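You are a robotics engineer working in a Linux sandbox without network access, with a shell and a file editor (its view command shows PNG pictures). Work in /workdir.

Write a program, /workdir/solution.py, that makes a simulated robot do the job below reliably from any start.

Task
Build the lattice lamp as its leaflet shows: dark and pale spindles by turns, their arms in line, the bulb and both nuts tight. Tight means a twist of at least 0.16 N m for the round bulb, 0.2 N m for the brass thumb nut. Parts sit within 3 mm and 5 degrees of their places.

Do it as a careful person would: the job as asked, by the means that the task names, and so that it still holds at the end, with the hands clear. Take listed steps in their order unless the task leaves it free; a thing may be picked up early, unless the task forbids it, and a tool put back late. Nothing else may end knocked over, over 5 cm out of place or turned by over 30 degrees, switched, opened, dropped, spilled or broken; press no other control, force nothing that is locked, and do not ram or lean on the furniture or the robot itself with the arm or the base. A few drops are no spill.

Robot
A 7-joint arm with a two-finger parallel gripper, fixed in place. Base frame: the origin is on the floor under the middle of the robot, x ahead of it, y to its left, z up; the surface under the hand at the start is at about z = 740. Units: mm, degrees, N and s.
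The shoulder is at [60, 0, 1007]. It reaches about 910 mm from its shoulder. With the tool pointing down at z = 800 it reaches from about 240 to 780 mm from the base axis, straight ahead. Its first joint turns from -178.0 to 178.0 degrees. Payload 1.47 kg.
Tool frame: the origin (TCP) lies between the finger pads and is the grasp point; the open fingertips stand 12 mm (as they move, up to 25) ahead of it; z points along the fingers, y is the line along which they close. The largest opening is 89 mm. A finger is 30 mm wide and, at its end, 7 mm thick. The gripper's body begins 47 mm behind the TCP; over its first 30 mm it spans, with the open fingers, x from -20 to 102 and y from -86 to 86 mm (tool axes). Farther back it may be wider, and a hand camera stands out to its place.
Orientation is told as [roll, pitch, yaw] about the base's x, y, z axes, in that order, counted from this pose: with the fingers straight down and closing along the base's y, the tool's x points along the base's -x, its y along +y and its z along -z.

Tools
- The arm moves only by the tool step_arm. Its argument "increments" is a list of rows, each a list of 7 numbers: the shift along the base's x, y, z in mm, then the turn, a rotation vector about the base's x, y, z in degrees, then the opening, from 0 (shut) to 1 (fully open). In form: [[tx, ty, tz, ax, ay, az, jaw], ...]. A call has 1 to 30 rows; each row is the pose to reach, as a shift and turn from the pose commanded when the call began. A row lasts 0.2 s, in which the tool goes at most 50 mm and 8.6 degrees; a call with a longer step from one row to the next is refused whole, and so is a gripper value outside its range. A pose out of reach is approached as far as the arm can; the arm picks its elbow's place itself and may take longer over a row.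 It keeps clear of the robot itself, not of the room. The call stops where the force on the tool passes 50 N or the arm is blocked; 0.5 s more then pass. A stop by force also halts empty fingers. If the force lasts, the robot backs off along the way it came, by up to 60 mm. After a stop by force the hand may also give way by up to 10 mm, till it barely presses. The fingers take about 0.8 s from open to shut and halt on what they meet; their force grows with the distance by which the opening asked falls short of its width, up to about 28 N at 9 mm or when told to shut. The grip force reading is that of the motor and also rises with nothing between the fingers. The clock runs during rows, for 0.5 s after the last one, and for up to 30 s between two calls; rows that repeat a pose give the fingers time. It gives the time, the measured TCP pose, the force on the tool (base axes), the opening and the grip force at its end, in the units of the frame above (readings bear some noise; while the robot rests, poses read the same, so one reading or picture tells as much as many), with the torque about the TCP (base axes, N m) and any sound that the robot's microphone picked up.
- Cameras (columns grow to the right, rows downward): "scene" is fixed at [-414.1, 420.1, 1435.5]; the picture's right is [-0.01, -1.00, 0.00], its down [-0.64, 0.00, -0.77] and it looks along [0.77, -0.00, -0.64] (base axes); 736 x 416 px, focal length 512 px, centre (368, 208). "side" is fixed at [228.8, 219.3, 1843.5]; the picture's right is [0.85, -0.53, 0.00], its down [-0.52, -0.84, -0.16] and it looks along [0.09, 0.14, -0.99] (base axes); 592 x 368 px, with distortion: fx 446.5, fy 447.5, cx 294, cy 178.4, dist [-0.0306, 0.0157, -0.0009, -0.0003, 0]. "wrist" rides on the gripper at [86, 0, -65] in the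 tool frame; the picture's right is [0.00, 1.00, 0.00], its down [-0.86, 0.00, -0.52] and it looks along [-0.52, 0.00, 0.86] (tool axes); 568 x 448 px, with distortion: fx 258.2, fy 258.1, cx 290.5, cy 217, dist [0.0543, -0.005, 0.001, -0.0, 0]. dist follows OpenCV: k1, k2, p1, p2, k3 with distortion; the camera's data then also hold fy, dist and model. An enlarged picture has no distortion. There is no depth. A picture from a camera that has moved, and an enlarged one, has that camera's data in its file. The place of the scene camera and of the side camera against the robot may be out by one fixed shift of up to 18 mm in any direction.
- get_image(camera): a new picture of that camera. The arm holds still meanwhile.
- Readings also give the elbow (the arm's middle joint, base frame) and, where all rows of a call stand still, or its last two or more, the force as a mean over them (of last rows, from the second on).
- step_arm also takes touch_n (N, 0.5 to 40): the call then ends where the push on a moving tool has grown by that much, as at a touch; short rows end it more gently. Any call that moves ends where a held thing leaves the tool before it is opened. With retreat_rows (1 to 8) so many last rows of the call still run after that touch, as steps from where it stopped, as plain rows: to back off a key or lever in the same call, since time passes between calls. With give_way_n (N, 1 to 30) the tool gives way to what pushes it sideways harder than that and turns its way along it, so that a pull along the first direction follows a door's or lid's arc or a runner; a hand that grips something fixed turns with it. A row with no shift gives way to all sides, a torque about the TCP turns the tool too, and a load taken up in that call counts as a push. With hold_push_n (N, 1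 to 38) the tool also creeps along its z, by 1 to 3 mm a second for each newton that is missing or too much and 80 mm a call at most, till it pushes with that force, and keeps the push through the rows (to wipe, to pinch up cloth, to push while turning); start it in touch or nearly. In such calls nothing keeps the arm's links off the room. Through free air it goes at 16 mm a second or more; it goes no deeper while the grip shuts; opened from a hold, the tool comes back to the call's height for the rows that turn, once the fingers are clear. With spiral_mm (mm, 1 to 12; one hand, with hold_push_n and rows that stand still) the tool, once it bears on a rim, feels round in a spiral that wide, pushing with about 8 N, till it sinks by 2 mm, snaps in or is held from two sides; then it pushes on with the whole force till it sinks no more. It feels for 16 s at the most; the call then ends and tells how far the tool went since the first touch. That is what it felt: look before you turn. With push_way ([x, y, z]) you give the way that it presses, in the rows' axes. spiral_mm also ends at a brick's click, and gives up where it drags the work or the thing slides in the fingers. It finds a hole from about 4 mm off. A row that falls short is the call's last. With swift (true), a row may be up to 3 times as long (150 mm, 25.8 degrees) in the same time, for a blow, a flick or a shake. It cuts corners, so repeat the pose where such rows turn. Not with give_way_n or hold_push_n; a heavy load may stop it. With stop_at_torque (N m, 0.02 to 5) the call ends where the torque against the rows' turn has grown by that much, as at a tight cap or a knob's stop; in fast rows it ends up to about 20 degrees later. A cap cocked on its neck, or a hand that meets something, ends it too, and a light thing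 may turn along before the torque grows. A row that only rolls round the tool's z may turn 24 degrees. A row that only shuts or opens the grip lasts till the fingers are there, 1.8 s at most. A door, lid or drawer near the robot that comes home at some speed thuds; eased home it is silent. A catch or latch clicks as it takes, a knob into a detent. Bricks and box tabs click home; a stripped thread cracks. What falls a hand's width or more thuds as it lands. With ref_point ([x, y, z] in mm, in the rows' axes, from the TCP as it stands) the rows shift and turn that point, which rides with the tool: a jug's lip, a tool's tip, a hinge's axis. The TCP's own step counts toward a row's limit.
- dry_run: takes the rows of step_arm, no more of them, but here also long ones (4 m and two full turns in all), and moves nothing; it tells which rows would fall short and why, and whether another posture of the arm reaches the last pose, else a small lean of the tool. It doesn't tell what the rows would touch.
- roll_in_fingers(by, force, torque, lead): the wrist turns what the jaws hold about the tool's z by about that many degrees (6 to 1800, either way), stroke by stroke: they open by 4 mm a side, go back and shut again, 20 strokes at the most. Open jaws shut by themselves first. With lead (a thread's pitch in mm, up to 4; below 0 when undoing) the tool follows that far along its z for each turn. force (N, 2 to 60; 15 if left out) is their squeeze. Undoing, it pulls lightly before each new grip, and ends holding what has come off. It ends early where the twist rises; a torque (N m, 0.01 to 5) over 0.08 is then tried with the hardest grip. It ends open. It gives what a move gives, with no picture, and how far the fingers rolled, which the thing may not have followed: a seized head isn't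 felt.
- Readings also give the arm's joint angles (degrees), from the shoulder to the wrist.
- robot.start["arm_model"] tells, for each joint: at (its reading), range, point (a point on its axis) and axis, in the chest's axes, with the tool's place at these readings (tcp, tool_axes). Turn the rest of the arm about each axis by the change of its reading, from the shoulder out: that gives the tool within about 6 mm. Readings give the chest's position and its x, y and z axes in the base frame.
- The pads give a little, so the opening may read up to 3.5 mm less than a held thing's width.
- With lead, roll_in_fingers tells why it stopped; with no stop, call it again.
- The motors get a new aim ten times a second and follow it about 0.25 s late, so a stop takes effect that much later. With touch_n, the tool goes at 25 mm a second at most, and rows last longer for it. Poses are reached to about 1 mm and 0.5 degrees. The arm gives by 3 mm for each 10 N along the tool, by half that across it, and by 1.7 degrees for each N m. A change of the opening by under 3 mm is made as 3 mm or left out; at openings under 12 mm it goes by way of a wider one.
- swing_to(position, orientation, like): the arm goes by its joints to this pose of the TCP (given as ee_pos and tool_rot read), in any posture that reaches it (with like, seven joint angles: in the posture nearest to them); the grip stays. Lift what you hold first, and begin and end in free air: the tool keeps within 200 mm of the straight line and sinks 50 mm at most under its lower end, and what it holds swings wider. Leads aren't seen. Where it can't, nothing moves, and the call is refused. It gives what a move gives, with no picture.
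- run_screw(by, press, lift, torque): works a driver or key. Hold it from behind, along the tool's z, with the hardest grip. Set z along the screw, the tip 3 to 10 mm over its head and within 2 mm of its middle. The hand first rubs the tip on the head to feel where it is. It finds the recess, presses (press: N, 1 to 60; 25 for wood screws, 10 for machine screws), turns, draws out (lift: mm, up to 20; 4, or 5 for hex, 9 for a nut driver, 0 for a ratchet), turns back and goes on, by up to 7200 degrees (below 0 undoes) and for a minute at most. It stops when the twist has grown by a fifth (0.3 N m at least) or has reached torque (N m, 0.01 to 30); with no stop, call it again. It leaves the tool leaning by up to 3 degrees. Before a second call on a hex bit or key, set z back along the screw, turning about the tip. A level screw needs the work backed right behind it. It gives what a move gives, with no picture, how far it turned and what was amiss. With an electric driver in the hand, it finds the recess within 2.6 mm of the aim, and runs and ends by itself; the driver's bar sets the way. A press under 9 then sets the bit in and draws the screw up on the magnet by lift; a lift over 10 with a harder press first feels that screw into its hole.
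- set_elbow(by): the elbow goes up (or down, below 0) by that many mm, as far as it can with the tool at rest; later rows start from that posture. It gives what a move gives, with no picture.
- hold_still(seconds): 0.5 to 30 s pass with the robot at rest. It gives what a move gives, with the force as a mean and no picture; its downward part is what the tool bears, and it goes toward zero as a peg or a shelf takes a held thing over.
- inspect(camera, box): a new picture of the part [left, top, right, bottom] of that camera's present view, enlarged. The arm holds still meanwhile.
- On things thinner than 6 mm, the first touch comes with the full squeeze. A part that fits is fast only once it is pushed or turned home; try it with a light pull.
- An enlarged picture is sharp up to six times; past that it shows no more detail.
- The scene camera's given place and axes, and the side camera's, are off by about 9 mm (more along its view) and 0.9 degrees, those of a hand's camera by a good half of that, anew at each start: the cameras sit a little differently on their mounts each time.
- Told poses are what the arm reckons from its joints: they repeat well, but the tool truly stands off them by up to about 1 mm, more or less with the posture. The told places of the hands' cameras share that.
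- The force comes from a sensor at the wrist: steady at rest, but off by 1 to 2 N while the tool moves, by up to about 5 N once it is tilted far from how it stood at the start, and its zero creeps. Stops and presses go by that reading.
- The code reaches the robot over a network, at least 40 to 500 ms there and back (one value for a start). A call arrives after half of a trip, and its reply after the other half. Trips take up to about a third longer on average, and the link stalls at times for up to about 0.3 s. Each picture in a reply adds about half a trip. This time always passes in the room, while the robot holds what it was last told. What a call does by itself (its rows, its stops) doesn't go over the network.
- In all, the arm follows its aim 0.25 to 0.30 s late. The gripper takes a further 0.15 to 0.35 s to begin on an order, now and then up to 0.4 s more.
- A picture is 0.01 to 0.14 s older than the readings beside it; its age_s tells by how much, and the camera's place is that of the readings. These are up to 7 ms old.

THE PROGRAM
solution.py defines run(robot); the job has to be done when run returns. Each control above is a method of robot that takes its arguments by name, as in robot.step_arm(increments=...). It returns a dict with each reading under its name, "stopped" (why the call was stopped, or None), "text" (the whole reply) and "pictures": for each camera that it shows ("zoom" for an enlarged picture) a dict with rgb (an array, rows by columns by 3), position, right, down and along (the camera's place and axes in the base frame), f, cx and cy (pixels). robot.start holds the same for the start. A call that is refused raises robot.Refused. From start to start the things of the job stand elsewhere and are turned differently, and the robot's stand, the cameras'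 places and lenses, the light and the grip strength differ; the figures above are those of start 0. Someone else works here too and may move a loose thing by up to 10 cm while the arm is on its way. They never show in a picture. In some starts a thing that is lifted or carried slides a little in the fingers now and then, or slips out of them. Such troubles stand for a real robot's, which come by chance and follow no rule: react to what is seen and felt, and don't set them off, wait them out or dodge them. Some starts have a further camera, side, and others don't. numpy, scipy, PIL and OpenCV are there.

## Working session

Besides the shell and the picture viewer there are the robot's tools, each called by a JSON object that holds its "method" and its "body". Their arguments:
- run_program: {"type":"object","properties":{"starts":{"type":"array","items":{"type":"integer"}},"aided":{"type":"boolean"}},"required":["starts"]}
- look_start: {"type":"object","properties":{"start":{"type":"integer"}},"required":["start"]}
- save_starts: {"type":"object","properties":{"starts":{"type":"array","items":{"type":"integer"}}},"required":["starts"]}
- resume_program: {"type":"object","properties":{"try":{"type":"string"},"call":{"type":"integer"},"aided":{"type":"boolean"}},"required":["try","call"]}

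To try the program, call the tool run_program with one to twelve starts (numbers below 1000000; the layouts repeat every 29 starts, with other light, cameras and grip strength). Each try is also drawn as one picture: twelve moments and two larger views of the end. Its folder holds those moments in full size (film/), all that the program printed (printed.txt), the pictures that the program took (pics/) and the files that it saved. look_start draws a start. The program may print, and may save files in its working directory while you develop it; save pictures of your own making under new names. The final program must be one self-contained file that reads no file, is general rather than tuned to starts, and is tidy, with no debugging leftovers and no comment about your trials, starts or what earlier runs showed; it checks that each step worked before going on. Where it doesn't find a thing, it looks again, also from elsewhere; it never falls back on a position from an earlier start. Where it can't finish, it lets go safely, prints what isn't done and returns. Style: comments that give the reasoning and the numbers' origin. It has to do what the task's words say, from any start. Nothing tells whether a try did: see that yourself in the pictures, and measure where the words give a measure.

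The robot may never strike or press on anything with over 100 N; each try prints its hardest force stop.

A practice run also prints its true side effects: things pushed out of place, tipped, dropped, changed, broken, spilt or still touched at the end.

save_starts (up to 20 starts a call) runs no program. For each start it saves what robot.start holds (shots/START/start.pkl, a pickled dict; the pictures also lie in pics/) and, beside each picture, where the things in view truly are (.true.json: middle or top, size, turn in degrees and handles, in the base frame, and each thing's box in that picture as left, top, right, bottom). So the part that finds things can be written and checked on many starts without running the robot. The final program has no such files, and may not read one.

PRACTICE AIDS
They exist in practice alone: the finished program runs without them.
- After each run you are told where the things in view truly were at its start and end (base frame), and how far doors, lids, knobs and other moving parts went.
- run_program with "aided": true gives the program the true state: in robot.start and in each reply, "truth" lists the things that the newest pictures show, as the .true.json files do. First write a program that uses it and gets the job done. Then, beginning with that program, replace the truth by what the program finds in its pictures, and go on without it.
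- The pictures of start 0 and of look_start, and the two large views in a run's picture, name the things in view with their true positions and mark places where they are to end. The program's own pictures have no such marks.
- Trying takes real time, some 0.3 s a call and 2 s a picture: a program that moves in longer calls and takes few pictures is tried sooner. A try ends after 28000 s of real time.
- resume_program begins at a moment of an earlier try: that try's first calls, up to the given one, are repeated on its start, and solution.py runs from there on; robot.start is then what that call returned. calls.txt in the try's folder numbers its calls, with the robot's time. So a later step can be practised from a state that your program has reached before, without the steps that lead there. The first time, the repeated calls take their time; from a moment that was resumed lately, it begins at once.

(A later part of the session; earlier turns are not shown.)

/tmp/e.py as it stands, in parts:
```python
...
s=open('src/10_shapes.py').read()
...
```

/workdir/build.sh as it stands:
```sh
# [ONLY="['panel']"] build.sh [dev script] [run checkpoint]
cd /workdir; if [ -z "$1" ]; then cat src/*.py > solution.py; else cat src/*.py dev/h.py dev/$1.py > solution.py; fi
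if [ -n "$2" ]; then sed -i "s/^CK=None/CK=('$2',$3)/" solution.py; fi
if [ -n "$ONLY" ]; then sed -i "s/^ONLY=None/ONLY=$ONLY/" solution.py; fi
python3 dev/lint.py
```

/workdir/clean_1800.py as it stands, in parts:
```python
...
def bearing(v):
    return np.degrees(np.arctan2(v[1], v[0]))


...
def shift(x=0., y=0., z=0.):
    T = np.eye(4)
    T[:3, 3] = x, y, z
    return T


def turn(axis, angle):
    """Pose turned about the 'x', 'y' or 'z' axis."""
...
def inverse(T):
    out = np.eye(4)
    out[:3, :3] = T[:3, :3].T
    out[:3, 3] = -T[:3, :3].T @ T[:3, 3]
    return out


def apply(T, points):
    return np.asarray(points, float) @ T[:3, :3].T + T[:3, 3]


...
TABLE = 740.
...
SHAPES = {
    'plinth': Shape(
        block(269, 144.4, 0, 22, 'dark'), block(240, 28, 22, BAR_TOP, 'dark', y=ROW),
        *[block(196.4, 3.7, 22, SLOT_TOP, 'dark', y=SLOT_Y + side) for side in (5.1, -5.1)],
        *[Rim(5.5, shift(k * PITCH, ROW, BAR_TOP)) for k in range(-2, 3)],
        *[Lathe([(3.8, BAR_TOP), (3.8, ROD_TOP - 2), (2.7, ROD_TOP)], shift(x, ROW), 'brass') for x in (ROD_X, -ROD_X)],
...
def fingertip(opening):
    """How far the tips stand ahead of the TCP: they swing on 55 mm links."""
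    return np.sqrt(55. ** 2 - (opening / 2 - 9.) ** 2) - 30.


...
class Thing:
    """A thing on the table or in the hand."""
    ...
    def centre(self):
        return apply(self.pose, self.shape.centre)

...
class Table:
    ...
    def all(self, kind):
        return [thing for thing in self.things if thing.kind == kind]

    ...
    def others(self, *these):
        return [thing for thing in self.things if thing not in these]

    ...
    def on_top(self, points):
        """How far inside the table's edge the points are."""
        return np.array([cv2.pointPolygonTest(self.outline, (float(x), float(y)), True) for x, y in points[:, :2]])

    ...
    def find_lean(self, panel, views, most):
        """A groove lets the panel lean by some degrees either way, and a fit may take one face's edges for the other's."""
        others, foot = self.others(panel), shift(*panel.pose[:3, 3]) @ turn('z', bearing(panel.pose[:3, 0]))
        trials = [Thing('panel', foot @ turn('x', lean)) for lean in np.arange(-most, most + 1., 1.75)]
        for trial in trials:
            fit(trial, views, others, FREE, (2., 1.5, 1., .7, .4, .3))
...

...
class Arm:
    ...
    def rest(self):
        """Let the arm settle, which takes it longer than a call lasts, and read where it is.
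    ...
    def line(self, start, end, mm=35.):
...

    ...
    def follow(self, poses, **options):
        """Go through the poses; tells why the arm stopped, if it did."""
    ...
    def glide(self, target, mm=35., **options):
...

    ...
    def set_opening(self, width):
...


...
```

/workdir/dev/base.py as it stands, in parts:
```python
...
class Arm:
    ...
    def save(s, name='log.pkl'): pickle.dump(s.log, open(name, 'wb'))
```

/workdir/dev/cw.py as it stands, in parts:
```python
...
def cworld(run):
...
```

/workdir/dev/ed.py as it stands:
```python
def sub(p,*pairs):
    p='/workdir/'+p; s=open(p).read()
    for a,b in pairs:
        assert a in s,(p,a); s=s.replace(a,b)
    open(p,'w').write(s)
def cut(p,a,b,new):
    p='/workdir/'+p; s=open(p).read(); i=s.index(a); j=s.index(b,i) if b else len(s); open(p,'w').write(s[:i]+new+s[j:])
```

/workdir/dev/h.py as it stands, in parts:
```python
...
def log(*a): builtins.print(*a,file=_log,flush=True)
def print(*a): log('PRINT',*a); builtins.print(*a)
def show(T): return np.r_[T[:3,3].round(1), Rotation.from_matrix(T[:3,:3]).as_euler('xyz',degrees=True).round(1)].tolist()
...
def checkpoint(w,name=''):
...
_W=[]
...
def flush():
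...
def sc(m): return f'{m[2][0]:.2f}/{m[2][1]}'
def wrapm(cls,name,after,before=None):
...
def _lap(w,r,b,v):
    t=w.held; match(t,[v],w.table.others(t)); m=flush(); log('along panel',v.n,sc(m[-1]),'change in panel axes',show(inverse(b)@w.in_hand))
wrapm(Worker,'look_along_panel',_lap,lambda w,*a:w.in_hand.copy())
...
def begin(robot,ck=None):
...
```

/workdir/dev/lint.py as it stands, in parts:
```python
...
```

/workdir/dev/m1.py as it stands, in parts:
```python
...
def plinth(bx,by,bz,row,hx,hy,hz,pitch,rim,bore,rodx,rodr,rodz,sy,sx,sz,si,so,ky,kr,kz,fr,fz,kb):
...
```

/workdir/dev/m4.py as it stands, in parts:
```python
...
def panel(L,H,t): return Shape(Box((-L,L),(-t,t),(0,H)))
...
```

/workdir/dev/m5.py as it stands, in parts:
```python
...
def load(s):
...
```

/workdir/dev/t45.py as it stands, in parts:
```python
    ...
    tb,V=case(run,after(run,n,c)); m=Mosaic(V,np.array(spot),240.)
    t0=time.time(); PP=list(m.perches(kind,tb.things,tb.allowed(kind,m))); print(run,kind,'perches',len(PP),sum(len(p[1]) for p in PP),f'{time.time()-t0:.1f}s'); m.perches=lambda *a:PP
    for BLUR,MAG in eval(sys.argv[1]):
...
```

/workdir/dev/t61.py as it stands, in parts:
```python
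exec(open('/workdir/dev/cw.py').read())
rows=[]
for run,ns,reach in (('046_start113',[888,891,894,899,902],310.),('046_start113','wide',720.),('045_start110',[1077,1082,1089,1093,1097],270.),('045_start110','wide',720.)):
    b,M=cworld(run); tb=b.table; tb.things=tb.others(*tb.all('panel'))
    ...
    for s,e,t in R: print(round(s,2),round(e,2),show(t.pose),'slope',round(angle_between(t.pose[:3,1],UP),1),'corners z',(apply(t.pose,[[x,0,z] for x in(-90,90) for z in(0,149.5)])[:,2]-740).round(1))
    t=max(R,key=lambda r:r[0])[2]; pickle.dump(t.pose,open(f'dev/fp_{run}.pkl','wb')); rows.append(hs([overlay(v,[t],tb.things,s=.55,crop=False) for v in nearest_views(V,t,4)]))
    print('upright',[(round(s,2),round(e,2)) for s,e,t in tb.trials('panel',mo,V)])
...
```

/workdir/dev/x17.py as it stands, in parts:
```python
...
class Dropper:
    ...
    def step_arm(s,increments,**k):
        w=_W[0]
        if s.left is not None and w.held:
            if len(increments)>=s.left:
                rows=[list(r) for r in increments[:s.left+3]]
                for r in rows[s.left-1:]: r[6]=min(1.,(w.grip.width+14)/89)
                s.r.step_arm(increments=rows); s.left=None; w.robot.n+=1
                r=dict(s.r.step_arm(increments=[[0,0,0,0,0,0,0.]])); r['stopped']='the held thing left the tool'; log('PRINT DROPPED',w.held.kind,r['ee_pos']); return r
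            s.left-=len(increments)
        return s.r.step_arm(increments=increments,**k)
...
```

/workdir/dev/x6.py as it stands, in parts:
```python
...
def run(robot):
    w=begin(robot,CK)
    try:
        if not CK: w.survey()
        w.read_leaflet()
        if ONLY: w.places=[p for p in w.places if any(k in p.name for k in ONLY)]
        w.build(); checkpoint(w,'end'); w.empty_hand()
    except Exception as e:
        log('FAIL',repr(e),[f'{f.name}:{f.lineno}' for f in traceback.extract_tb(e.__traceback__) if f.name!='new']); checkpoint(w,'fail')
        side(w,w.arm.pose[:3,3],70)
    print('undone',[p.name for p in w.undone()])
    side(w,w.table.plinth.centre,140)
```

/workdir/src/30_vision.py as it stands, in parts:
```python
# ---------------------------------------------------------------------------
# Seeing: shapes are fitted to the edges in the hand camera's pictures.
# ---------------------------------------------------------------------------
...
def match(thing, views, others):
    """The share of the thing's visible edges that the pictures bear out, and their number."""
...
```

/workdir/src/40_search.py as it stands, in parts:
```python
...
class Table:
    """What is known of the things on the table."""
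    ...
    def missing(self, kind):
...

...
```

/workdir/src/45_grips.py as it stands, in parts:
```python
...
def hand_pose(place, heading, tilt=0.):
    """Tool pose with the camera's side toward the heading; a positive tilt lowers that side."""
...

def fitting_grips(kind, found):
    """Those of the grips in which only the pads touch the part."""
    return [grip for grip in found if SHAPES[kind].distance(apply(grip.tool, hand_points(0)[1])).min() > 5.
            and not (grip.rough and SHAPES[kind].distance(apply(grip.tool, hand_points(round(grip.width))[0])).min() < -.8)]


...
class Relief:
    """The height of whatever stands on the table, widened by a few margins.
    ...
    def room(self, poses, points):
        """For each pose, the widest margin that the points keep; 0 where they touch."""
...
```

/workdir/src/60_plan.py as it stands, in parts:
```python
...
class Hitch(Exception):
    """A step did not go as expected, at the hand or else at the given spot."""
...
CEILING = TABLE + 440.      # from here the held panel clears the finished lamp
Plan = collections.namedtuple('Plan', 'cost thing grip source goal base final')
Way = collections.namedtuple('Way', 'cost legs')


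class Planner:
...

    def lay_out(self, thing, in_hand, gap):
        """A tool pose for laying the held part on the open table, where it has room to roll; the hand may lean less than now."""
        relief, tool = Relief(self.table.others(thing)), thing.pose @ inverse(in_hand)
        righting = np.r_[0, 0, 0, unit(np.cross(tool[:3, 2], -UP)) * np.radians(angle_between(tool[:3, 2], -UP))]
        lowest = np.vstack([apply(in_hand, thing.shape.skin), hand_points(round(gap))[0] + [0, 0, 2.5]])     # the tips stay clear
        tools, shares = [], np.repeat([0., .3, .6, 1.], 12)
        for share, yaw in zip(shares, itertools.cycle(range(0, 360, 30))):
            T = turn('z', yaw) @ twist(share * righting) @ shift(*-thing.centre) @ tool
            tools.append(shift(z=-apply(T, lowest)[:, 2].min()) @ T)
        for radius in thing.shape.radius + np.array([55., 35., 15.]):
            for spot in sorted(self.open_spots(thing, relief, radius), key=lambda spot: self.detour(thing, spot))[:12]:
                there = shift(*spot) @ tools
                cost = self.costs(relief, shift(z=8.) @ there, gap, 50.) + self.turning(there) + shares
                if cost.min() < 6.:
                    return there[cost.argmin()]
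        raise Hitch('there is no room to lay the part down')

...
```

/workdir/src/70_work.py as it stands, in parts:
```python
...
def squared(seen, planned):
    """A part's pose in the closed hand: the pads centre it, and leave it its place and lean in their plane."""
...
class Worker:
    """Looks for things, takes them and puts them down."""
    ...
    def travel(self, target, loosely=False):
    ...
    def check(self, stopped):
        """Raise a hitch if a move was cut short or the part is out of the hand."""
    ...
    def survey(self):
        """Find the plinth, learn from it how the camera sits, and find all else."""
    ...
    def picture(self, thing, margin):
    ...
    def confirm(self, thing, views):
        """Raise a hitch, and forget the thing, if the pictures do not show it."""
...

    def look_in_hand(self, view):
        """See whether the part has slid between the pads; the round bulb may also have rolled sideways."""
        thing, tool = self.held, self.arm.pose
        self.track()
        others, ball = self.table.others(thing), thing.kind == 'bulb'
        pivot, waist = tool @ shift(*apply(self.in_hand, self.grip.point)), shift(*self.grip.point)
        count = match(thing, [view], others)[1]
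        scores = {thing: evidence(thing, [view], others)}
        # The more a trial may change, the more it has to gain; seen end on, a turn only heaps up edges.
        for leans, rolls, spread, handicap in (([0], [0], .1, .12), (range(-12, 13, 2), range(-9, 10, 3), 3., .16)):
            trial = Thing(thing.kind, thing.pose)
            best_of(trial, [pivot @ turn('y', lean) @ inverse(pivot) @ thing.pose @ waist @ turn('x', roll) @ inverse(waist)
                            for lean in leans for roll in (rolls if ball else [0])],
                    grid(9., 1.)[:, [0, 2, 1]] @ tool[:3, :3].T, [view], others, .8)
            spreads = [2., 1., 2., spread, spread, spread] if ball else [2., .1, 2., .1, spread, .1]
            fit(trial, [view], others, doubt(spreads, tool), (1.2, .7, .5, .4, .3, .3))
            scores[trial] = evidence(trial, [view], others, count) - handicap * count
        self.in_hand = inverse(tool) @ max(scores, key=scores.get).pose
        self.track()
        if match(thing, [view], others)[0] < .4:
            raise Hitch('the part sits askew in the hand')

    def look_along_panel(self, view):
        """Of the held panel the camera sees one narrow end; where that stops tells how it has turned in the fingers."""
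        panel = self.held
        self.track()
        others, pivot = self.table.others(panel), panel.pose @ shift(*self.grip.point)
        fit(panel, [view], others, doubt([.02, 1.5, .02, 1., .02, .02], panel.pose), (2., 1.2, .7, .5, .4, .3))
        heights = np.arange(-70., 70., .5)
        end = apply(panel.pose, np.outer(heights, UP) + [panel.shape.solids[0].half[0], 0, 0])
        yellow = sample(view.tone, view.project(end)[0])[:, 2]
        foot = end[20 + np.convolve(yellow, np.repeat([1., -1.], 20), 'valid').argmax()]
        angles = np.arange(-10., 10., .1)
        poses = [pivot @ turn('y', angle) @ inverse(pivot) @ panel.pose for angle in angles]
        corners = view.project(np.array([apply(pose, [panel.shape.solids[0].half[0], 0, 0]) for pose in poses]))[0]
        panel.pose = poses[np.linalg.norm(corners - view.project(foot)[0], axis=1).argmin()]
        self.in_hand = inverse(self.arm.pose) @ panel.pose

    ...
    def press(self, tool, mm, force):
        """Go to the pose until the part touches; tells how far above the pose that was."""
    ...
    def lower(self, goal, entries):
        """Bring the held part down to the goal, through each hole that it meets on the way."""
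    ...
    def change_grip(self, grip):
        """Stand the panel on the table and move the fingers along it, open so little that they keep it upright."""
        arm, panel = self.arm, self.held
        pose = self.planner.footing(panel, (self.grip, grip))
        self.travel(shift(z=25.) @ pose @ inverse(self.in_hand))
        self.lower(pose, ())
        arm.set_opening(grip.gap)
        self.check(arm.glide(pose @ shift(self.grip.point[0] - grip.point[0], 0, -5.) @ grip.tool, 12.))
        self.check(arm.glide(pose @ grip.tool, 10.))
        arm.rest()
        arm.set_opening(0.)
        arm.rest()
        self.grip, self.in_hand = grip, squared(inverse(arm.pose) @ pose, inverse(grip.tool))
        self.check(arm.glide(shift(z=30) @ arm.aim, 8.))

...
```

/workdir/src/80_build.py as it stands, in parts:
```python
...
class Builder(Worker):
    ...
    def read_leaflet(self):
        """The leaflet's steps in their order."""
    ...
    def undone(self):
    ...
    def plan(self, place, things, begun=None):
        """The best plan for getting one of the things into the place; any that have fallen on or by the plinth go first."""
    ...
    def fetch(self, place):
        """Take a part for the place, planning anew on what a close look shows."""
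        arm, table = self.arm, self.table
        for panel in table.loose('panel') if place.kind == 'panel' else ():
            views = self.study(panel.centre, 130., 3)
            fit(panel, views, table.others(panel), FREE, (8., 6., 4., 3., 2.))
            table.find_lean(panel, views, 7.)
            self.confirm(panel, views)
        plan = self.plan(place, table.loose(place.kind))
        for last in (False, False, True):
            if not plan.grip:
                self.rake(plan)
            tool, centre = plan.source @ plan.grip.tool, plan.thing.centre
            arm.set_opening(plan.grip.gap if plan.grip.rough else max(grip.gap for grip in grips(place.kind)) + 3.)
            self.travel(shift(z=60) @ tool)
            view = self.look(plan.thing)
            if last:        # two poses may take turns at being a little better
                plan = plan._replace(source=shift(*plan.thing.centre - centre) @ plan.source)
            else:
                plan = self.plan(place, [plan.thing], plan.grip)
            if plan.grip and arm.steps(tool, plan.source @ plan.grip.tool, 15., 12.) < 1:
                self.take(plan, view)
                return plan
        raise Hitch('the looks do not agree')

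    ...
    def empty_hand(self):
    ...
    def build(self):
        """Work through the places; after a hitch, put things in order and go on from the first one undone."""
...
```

View /workdir/v/m.png

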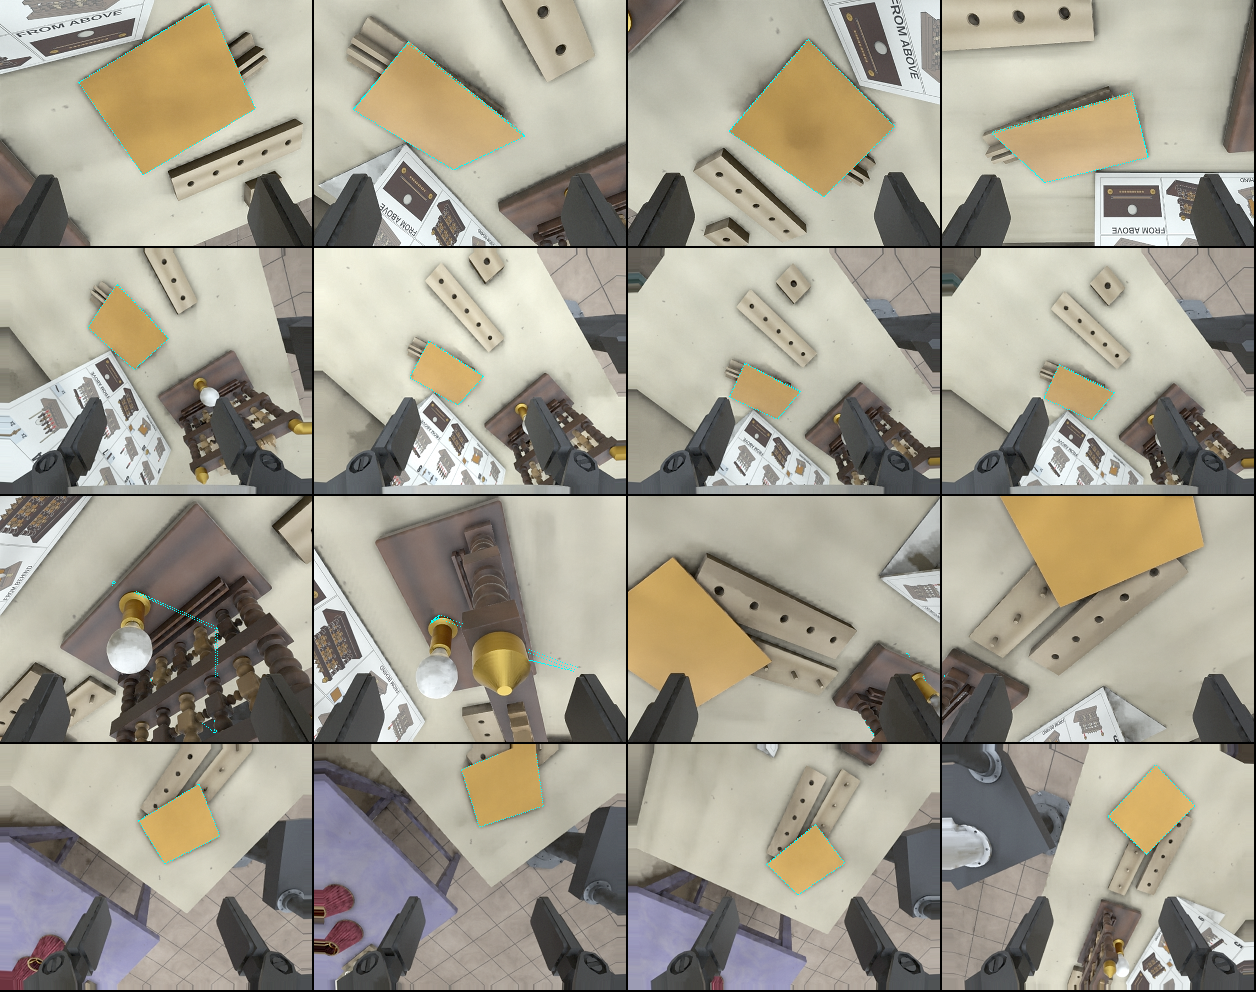

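```bash
cd /workdir && python3 - <<'E'
exec(open('dev/ed.py').read())
sub('src/45_grips.py',('''def fitting_grips(kind, found):
''','''class EdgeGrip(Grip):
    """A deep grip on a fallen panel.  The pose 'hinge' lies on the opposite edge, with x toward the fingers."""
    rough = True

    def __init__(self, quarter, offset):
        middle, across = shift(*SHAPES['panel'].centre) @ turn('y', -90. * quarter), SHAPES['panel'].solids[0].half[[0, 2]]
        self.reach, half = 2 * across[quarter % 2], across[1 - quarter % 2]
        self.hinge, self.ends = middle @ shift(-self.reach / 2, 0., offset), np.array([-half, half]) - offset
        # On a short edge the hand leans so that it can stand the panel on a long one.
        super().__init__(apply(self.hinge, [self.reach - 20., 0, 0]), 3., 20., 55. * (1 - quarter), cost=abs(offset) / 30, final=False)
        self.gap = 36.


EDGE_GRIPS = [EdgeGrip(1, offset) for offset in range(-60, 61, 30)] + [EdgeGrip(quarter, offset * (1 - quarter))
                                                                       for quarter in (0, 2) for offset in (0, 30)]


def fitting_grips(kind, found):
'''))
sub('src/60_plan.py',("""Way = collections.namedtuple('Way', 'cost legs')
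""","""Way = collections.namedtuple('Way', 'cost legs')
Lever = collections.namedtuple('Lever', 'cost grip tools flat raised')
"""),('''    def lay_out(self, thing, in_hand, gap):
''','''    def backing(self, panel, hinge, ends):
        """How far a flat panel slides until its edge at the hinge bears on something, and the slant that it then has."""
        walls = {}
        for thing in self.table.others(panel):
            x, y, z = apply(inverse(hinge) @ thing.pose, thing.shape.skin).T
            ahead = (x < 5.) & (z < 6.) & (y > ends[0]) & (y < ends[1])
            if ahead.any():     # friction holds a push that passes within 15 mm of a corner
                walls[thing] = (-x[ahead] - np.outer(SLANTS, y[ahead] - np.clip(y[ahead], -15., 15.))).min(axis=1)
        gaps = np.min(list(walls.values()) + [np.full(len(SLANTS), np.inf)], axis=0)
        k = (gaps - 3. * np.abs(SLANTS)).argmax()
        frail = any(gap[k] < gaps[k] + 25. for thing, gap in walls.items() if thing.kind == 'leaflet' or thing.shape.radius < 45)
        return np.inf if frail else gaps[k], abs(SLANTS[k])

    def levers(self, panel, pose, grip):
        """Ways to raise a fallen panel about the grip's hinge until it leans between the fingers."""
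        side = np.sign(pose[2, 1])
        lying = pose @ grip.hinge @ turn('x', -90. * side)       # z is the normal of its upper face
        hinge = shift(*lying[:2, 3], TABLE) @ turn('z', bearing(lying[:3, 0]))
        edge = apply(inverse(hinge) @ lying, [grip.reach, 0., -1.5])[[0, 2]]

        def raised(shove):
            return hinge @ shift(-shove) @ turn('y', -60.) @ inverse(lying) @ pose

        def at(slope, reach, shove, lean, out, depth):
            """The point that lies so far out from the fingers' middle and behind their tips, on an arc about the hinge."""
            return (hinge @ shift(-shove) @ turn('y', -slope) @ shift(reach) @ turn('y', slope + lean)
                    @ shift(-out, 0., fingertip(grip.gap) - depth) @ hand_pose((0, 0, 0), heading))

        heading = 90. * np.sign((inverse(hinge) @ raised(0.) @ grip.tool)[1, 0])
        if edge[1] > 6. or lying[2, 3] > TABLE + 8.:
            # The lower finger reaches under the raised edge and goes deeper as it lifts.
            slope, reach = bearing(edge), np.linalg.norm(edge)
            for lean, depth in itertools.product((25., 35., 50.), (13., 7.)):
                tools = [at(slope, reach, -depth * np.sin(np.radians(lean)) - 6., lean, grip.gap / 2, depth)]
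                tools += [at(slope + t * (60. - slope), reach + t * (grip.reach - reach - 8.), 2., lean + t * (30. - lean),
                             grip.gap / 2, depth) for t in np.linspace(0, 1, 7)]
                cost = (lying[2, 3] - TABLE) / 10. + 14. / depth + 25. / lean
                yield Lever(cost, grip, tools + [raised(2.) @ grip.tool], False, raised(2.))
            return
        # No finger gets under a flat panel.  The leading fingertip shoves it against something and lifts its edge by
        # friction; when it is steep, that tip draws back and lets it fall onto the other finger.
        gap, slant = self.backing(panel, hinge, np.sort(side * grip.ends))
        if gap < 250.:
            tip = (-grip.gap / 2 - 7., 0.)
            tools = [at(0., grip.reach, shove, -4., *tip) for shove in (-6., gap + 3.)]
            if gap > 20. or slant > .08:
                yield Lever(6. + gap / 40. + 8. * slant, grip, tools, True, None)
                return
            tools += [at(slope, grip.reach - slope / 78., gap + 3. + min(slope, 45.) / 3., np.interp(slope, (0, 78), (-4, 47)), *tip)
                      for slope in np.arange(6., 79., 6.)]
            tools += [at(78., grip.reach + 9., gap + 18., 47., *tip), raised(gap + 18.) @ grip.tool]
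            yield Lever(2., grip, tools, True, raised(gap + 18.))

    def lever(self, panel):
        """The best way to take up a fallen panel, if there is one."""
        relief, middle, rated = Relief(self.table.others(panel)), shift(*panel.shape.centre), []
        for flip, grip in itertools.product([np.eye(4)] + [turn(axis, 180.) for axis in 'xyz'], EDGE_GRIPS):
            for lever in self.levers(panel, panel.pose @ middle @ flip @ inverse(middle), grip):
                costs = self.costs(relief, shift(z=4. * lever.flat) @ np.array(lever.tools), grip.gap, 20.)
                rated.append(lever._replace(cost=lever.cost + grip.cost + self.failures[panel, grip] + costs.max()))
        return min((lever for lever in rated if np.isfinite(lever.cost)), key=lambda lever: lever.cost, default=None)

    def lay_out(self, thing, in_hand, gap):
'''),("""Plan = collections.namedtuple(""","""SLANTS = np.linspace(-.6, .6, 31)
Plan = collections.namedtuple("""))
sub('src/70_work.py',('''    def look_in_hand(self, view):
''','''    def lever_up(self, panel, lever):
        """Raise a fallen panel between the open fingers and lift it."""
        arm, tools = self.arm, lever.tools
        self.planner.failures[panel, lever.grip] += 1.5
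        arm.set_opening(lever.grip.gap)
        self.travel(shift(z=40.) @ tools[0])
        self.check(arm.glide(shift(z=6. * lever.flat) @ tools[0], 5., touch_n=5.))
        if lever.flat:      # the edge is only 3 mm high, so the table is felt for
            tools = shift(z=self.press(shift(z=-4.) @ tools[0], 1., 3.) - 4.) @ np.array(tools)
        self.check(arm.follow([pose for a, b in zip(tools, tools[1:]) for pose in arm.line(a, b, 5.)], touch_n=25.))
        if lever.raised is None:
            self.table.things.remove(panel)
            self.check(arm.glide(arm.line(tools[1], tools[0], 3.)[0]))
            raise Hitch('the panel was shoved against something and is looked for anew', panel.centre + (tools[1] - tools[0])[:3, 3])
        arm.set_opening(0.)
        arm.rest()
        self.held, self.grip, self.width = panel, lever.grip, lever.grip.width
        self.in_hand = squared(inverse(arm.pose) @ lever.raised, inverse(lever.grip.tool))
        self.check(arm.glide(shift(z=50.) @ arm.aim, 8., touch_n=12.))

    def look_in_hand(self, view):
'''),('''    def look_along_panel(self, view):
        """Of the held panel the camera sees one narrow end; where that stops tells how it has turned in the fingers."""
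''','''    def look_along_panel(self, view, standing=False):
        """Of the held panel the camera sees one narrow end; where that stops tells how it has turned in the
        fingers or, if it stands on the table, how far along it they are."""
'''),('''        angles = np.arange(-10., 10., .1)
        poses = [pivot @ turn('y', angle) @ inverse(pivot) @ panel.pose for angle in angles]
''','''        moves = [shift(2.5 * step) if standing else turn('y', step) for step in np.arange(-10., 10., .1)]
        poses = [pivot @ move @ inverse(pivot) @ panel.pose for move in moves]
'''),('''        self.lower(pose, ())
        arm.set_opening(grip.gap)
        self.check(arm.glide(pose @ shift(self.grip.point[0] - grip.point[0], 0, -5.) @ grip.tool, 12.))
        self.check(arm.glide(pose @ grip.tool, 10.))
''','''        if self.grip.rough:     # it may sit deeper in the fingers than planned, and be held by a short edge
            self.press(shift(z=-30.) @ pose @ inverse(self.in_hand), 2., 4.)
            arm.set_opening(grip.gap)
            self.check(arm.glide(pose @ shift(z=130. - self.grip.point[2]) @ self.grip.tool, 8.))
        else:
            self.lower(pose, ())
            arm.set_opening(grip.gap)
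        self.check(arm.glide(pose @ shift(self.grip.point[0] - grip.point[0], 0, -5.) @ grip.tool, 12.))
        if self.grip.rough:
            self.check(arm.glide(pose @ shift(z=-5.) @ grip.tool, 10.))
            view = self.picture(Thing('panel', pose), 25.)
            self.in_hand = inverse(arm.pose) @ pose
            self.look_along_panel(view, standing=True)
            pose = pose @ shift((inverse(pose) @ panel.pose)[0, 3])
        self.check(arm.glide(pose @ grip.tool, 10.))
'''))
sub('src/80_build.py',("""            table.find_lean(panel, views, 7.)
            self.confirm(panel, views)
""","""            if panel.lean < 12.:
                table.find_lean(panel, views, 7.)
            self.confirm(panel, views)
            lever = self.planner.lever(panel) if panel.lean > 30. else None
            if lever:
                self.lever_up(panel, lever)
                return Plan(lever.cost, panel, lever.grip, None, None, None, False)
"""))
E
cat > dev/t62.py <<'E'
exec(open('/workdir/dev/cw.py').read())
def rep(b,p):
    t0=time.time(); L=b.planner.lever(p)
    if not L: print('none',time.time()-t0); return
    print(round(L.cost,1),'flat',L.flat,'pt',np.round(L.grip.point),L.grip.tilt,'raised',L.raised is not None and show(L.raised),f'{time.time()-t0:.1f}s')
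    return L
for run in ('046_start113','045_start110'):
    b,M=cworld(run); tb=b.table; p=tb.all('panel')[0]; p.pose=pickle.load(open(f'dev/fp_{run}.pkl','rb')); print(run,show(p.pose))
    L=rep(b,p)
    if L:
        for T in L.tools:
            f=apply(inverse(p.pose)@T,[[0,s*L.grip.gap/2,fingertip(L.grip.gap)] for s in(1,-1)]); print('  ',show(T),f.round(1).tolist())
    rng=np.random.default_rng(0); rel=Relief(tb.others(p)); k=0
    while k<12:
        c=tb.plinth.centre[:2]+rng.uniform(-400,400,2); p.pose=shift(*c,741.5)@turn('z',rng.uniform(0,360))@turn('x',90)@shift(*-p.shape.centre)
        if not 300<np.linalg.norm(c-[60,0])<720 or tb.on_top(p.centre[None])[0]<100 or rel.room([shift(z=3)@p.pose],p.shape.skin)[0]==0: continue
        k+=1; print(c.round(),end=' '); L=rep(b,p)
        if L and L.raised is None: print('    push',np.linalg.norm((L.tools[1]-L.tools[0])[:3,3]).round())
E
time python3 dev/t62.py
```

```text
046_start113 [705.3, -338.7, 743.7, 73.78, -1.78, -72.97]
2.4 flat False pt [  0.   0. 130.] 0.0 raised [707.2, -338.1, 740.0, 30.0, 0.0, -73.49] 0.5s
   [562.3, -381.0, 803.5, -145.0, 0.0, -73.49] [[-0.4, -13.4, 152.3], [0.5, 14.7, 129.7]]
   [577.1, -376.7, 803.5, -145.0, 0.0, -73.49] [[-0.3, -9.1, 137.4], [0.6, 19.0, 114.9]]
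   [585.0, -374.3, 820.4, -145.83, 0.0, -73.49] [[0.3, 9.3, 134.6], [1.2, 37.0, 111.7]]
   [594.9, -371.4, 836.0, -146.67, 0.0, -73.49] [[0.9, 27.0, 129.6], [1.8, 54.4, 106.2]]
   [606.4, -368.0, 850.1, -147.5, 0.0, -73.49] [[1.4, 43.8, 122.4], [2.3, 70.8, 98.6]]
   [619.4, -364.1, 862.4, -148.33, 0.0, -73.49] [[1.9, 59.3, 113.2], [2.8, 86.0, 89.1]]
   [633.7, -359.9, 872.9, -149.17, 0.0, -73.49] [[2.4, 73.4, 102.3], [3.2, 99.8, 77.8]]
   [648.9, -355.4, 881.3, -150.0, 0.0, -73.49] [[2.8, 85.9, 89.8], [3.6, 111.9, 64.9]]
   [643.0, -357.1, 856.0, -150.0, 0.0, -73.49] [[1.9, 59.9, 88.7], [2.8, 85.9, 63.8]]
[ 359. -268.] 4.8 flat True pt [-60.   0. 130.] 0.0 raised [436.3, -201.8, 740.0, 30.0, 0.0, -49.28] 0.1s
[725. 248.] none 0.05922389030456543
[685. 300.] 13.7 flat True pt [-30.   0. 130.] 0.0 raised False 0.1s
    push 62.0
[733. 180.] none 0.06021833419799805
[ 357. -299.] 9.9 flat True pt [ 30.   0. 130.] 0.0 raised False 0.1s
    push 22.0
[727. 224.] none 0.05510354042053223
[711. 278.] 13.9 flat True pt [-30.   0. 130.] 0.0 raised False 0.1s
    push 71.0
[728. 224.] none 0.05819582939147949
[ 346. -295.] 3.7 flat True pt [ 30.   0. 130.] 0.0 raised [448.9, -301.4, 740.0, 30.0, -0.0, -93.49] 0.1s
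[ 351. -250.] 2.8 flat True pt [  0.   0. 130.] 0.0 raised [410.4, -166.7, 740.0, 30.0, 0.0, -35.72] 0.1s
[699. 315.] none 0.05416274070739746
[724. 206.] none 0.06002044677734375
045_start110 [107.7, 498.6, 750.9, 82.66, 5.6, 112.97]
5.7 flat False pt [-30.   0. 130.] 0.0 raised [105.5, 497.7, 740.0, 30.0, 0.0, 113.69] 0.5s
   [260.1, 532.8, 795.9, -145.0, -0.0, 113.69] [[-29.2, -7.9, 154.7], [-31.6, 16.2, 128.1]]
   [249.1, 528.0, 795.9, -145.0, -0.0, 113.69] [[-29.4, -6.4, 142.8], [-31.8, 17.7, 116.2]]
   [241.9, 524.8, 815.6, -145.83, 0.0, 113.69] [[-31.4, 14.0, 138.0], [-33.7, 37.8, 111.1]]
   [232.4, 520.7, 833.9, -146.67, 0.0, 113.69] [[-33.3, 33.4, 130.5], [-35.6, 56.7, 103.2]]
   [220.8, 515.6, 850.3, -147.5, 0.0, 113.69] [[-35.1, 51.2, 120.4], [-37.3, 74.1, 92.8]]
   [207.3, 509.6, 864.8, -148.33, 0.0, 113.69] [[-36.7, 67.3, 108.1], [-38.9, 89.8, 80.1]]
   [192.2, 503.0, 876.9, -149.17, 0.0, 113.69] [[-38.0, 81.3, 93.8], [-40.2, 103.4, 65.4]]
   [175.9, 495.9, 886.5, -150.0, 0.0, 113.69] [[-39.2, 93.0, 77.8], [-41.3, 114.7, 49.1]]
   [178.9, 497.2, 856.0, -150.0, 0.0, 113.69] [[-36.2, 62.6, 77.1], [-38.3, 84.3, 48.4]]
[362. 639.] none 0.05829477310180664
[564.  -3.] 2.7 flat True pt [  0.   0. 130.] 0.0 raised [634.8, 78.3, 740.0, 30.0, 0.0, -40.97] 0.1s
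[414. 610.] 14.5 flat True pt [ 60.   0. 130.] 0.0 raised False 0.1s
    push 18.0
[432. 123.] 8.3 flat True pt [  0.   0. 130.] 0.0 raised False 0.1s
    push 22.0
[507.  43.] 2.8 flat True pt [  0.   0. 130.] 0.0 raised [583.7, 125.0, 740.0, 30.0, 0.0, -43.0] 0.1s
[440. 110.] 8.4 flat True pt [  0.   0. 130.] 0.0 raised False 0.1s
    push 26.0
[567.  -4.] 7.9 flat True pt [  0.   0. 130.] 0.0 raised False 0.1s
    push 22.0
[212. 353.] 10.2 flat True pt [ 60.   0. 130.] 0.0 raised False 0.1s
    push 13.0
[421. 126.] 4.9 flat True pt [ 60.   0. 130.] 0.0 raised [492.7, 209.2, 740.0, 30.0, 0.0, -40.97] 0.1s
[127. 439.] 2.8 flat True pt [  0.   0. 130.] 0.0 raised [201.4, 504.2, 740.0, -30.0, 0.0, 131.37] 0.1s
[411. 146.] 5.0 flat True pt [ 60.   0. 130.] 0.0 raised [476.3, 223.3, 740.0, 30.0, 0.0, -40.37] 0.1s
[411. 624.] 13.9 flat True pt [ 30.   0. 130.] 0.0 raised False 0.1s
    push 61.0
real	0m3.578s
user	0m3.618s
sys	0m0.088s
```

```bash
cd /workdir && cat > dev/x19.py <<'E'
# panel only, with injected drops of the panel
CK=None
ONLY=['panel']
PICS=True
class Dropper:
    def __init__(s,robot): s.r=robot; s.start=robot.start; s.Refused=robot.Refused; s.left=None
    def __getattr__(s,name): return getattr(s.r,name)
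    def step_arm(s,increments,**k):
        w=_W[0]
        if s.left is not None and w.held:
            if len(increments)>=s.left:
                rows=[list(r) for r in increments[:s.left+3]]
                for r in rows[s.left-1:]: r[6]=min(1.,(w.grip.width+14)/89)
                s.r.step_arm(increments=rows); s.left=None; w.robot.n+=1
                r=dict(s.r.step_arm(increments=[[0,0,0,0,0,0,0.]])); r['stopped']='the held thing left the tool'; log('PRINT DROPPED',w.held.kind,r['ee_pos']); return r
            s.left-=len(increments)
        return s.r.step_arm(increments=increments,**k)
def _lv(w,p,L):
    log('LEVER',f'cost {L.cost:.1f} flat',L.flat,'push' if L.raised is None else '',np.round(L.grip.point).tolist(),'panel',show(p.pose),'corners',(apply(p.pose,[[x,0,z] for x in(-90,90) for z in(0,149.5)])[:,2]-740).round(1).tolist(),'tools',show(L.tools[0]),show(L.tools[-1]))
    arm=w.arm; old=arm.follow
    def follow(poses,**k):
        if k.get('touch_n')!=25. or not PICS: return old(poses,**k)
        cuts=[0,3,8]+list(range(20,len(poses),14))+[len(poses)]
        for a,b in zip(cuts,cuts[1:]):
            r=old(poses[a:b],**k)
            pic=w.robot.inspect(camera='wrist',box=[150,120,430,340])['pictures']['zoom']; os.makedirs('v',exist_ok=True); Image.fromarray((255*(pic['rgb'][...,:3]/255.)**.7).astype('uint8')).save(f'v/{w.robot.n}l.jpg',quality=92)
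            if r: return r
    arm.follow=follow
def _lvd(w,r,b,p,L): del w.arm.follow; log('LEVERED',bool(w.held),w.arm.opening); side(w,w.arm.pose[:3,3]-[0,0,80],150)
wrapm(Worker,'lever_up',_lvd,_lv)
def _top(s,*a,_old=Table.toppled):
    for q,e,t in _old(s,*a): t.sc=q; t.ed=e; yield q,e,t
Table.toppled=_top
def _lap2(w,r,b,v,**k):
    t=w.held; match(t,[v],w.table.others(t)); m=flush(); log('along panel',v.n,k,sc(m[-1]),'change in panel axes',show(inverse(b)@w.in_hand))
Worker.look_along_panel=Worker.look_along_panel.__closure__[[c.cell_contents.__name__ if callable(c.cell_contents) else '' for c in Worker.look_along_panel.__closure__].index('look_along_panel')].cell_contents
wrapm(Worker,'look_along_panel',_lap2,lambda w,*a,**k:w.in_hand.copy())
def lay_flat(w,rng):
    tb=w.table; p=w.held; rel=Relief(tb.others(p)); keep=p.pose
    for k in range(3000):
        c=tb.plinth.centre[:2]+rng.uniform(-450,450,2); p.pose=shift(*c,741.5)@turn('z',rng.uniform(0,360))@turn('x',90)@shift(*-p.shape.centre)
        if not 280<np.linalg.norm(c-[60,0])<720 or tb.on_top(p.centre[None])[0]<90 or rel.room([shift(z=3)@p.pose],p.shape.skin)[0]<4: continue
        if not w.planner.lever(p): continue
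        for flip in (0,180):
            T=p.pose@turn('x',-55)@turn('z',flip); tool=T@inverse(w.in_hand)
            if w.planner.costs(rel,np.array([tool,tool@shift(z=-30)]),30,30).max()<4:
                p.pose=keep; w.travel(shift(z=20)@tool); w.press(shift(z=-3)@tool,2.,3.); w.arm.set_opening(20.); w.held=None; tb.things.remove(p)
                w.arm.glide(w.arm.aim@shift(z=-25),5.); log('PRINT LAID FLAT',c.round()); raise Hitch('laid flat',np.r_[c,760])
    p.pose=keep; log('no flat place')
def run(robot):
    global PATIENCE
    PATIENCE=14
    d=Dropper(robot); w=begin(d,CK); w.search=lambda kinds,_o=w.search: _o(kinds) if w.sweeps<2 and not w.places or w.table.missing('panel') else None
    rng=np.random.default_rng(int(abs(w.start0['ee_pos'][0])*10)+(CK[1] if CK else 0))
    todo=list(TODO)
    try:
        if not CK: w.survey()
        w.read_leaflet(); w.places=[p for p in w.places if any(k in p.name for k in ONLY)]
        oldf,oldp=w.fetch,w.carry
        def fetch(place):
            if todo and todo[0]=='first': todo.pop(0); d.left=int(rng.integers(5,16))
            return oldf(place)
        def carry(plan,h):
            if todo and plan.thing.kind=='panel':
                k=todo.pop(0)
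                if k=='flat': lay_flat(w,rng)
                else: d.left=int(rng.integers(3,12))
            return oldp(plan,h)
        w.fetch,w.carry,w.line_up_arms,w.right_panel=fetch,carry,lambda:None,lambda p:None
        w.build(); checkpoint(w,'end'); w.empty_hand()
    except Exception as e:
        log('FAIL',repr(e),[f'{f.name}:{f.lineno}' for f in traceback.extract_tb(e.__traceback__) if f.name!='new']); checkpoint(w,'fail')
        side(w,w.arm.pose[:3,3],70)
    builtins.print('undone',[p.name for p in w.undone()],todo)
def print(*a): log('PRINT',*a)
TODO=['flat','drop']
E
sed -i 's/    PATIENCE=14/    PATIENCE=6/' dev/x19.py; bash build.sh x19
```

```text
(no output)
```

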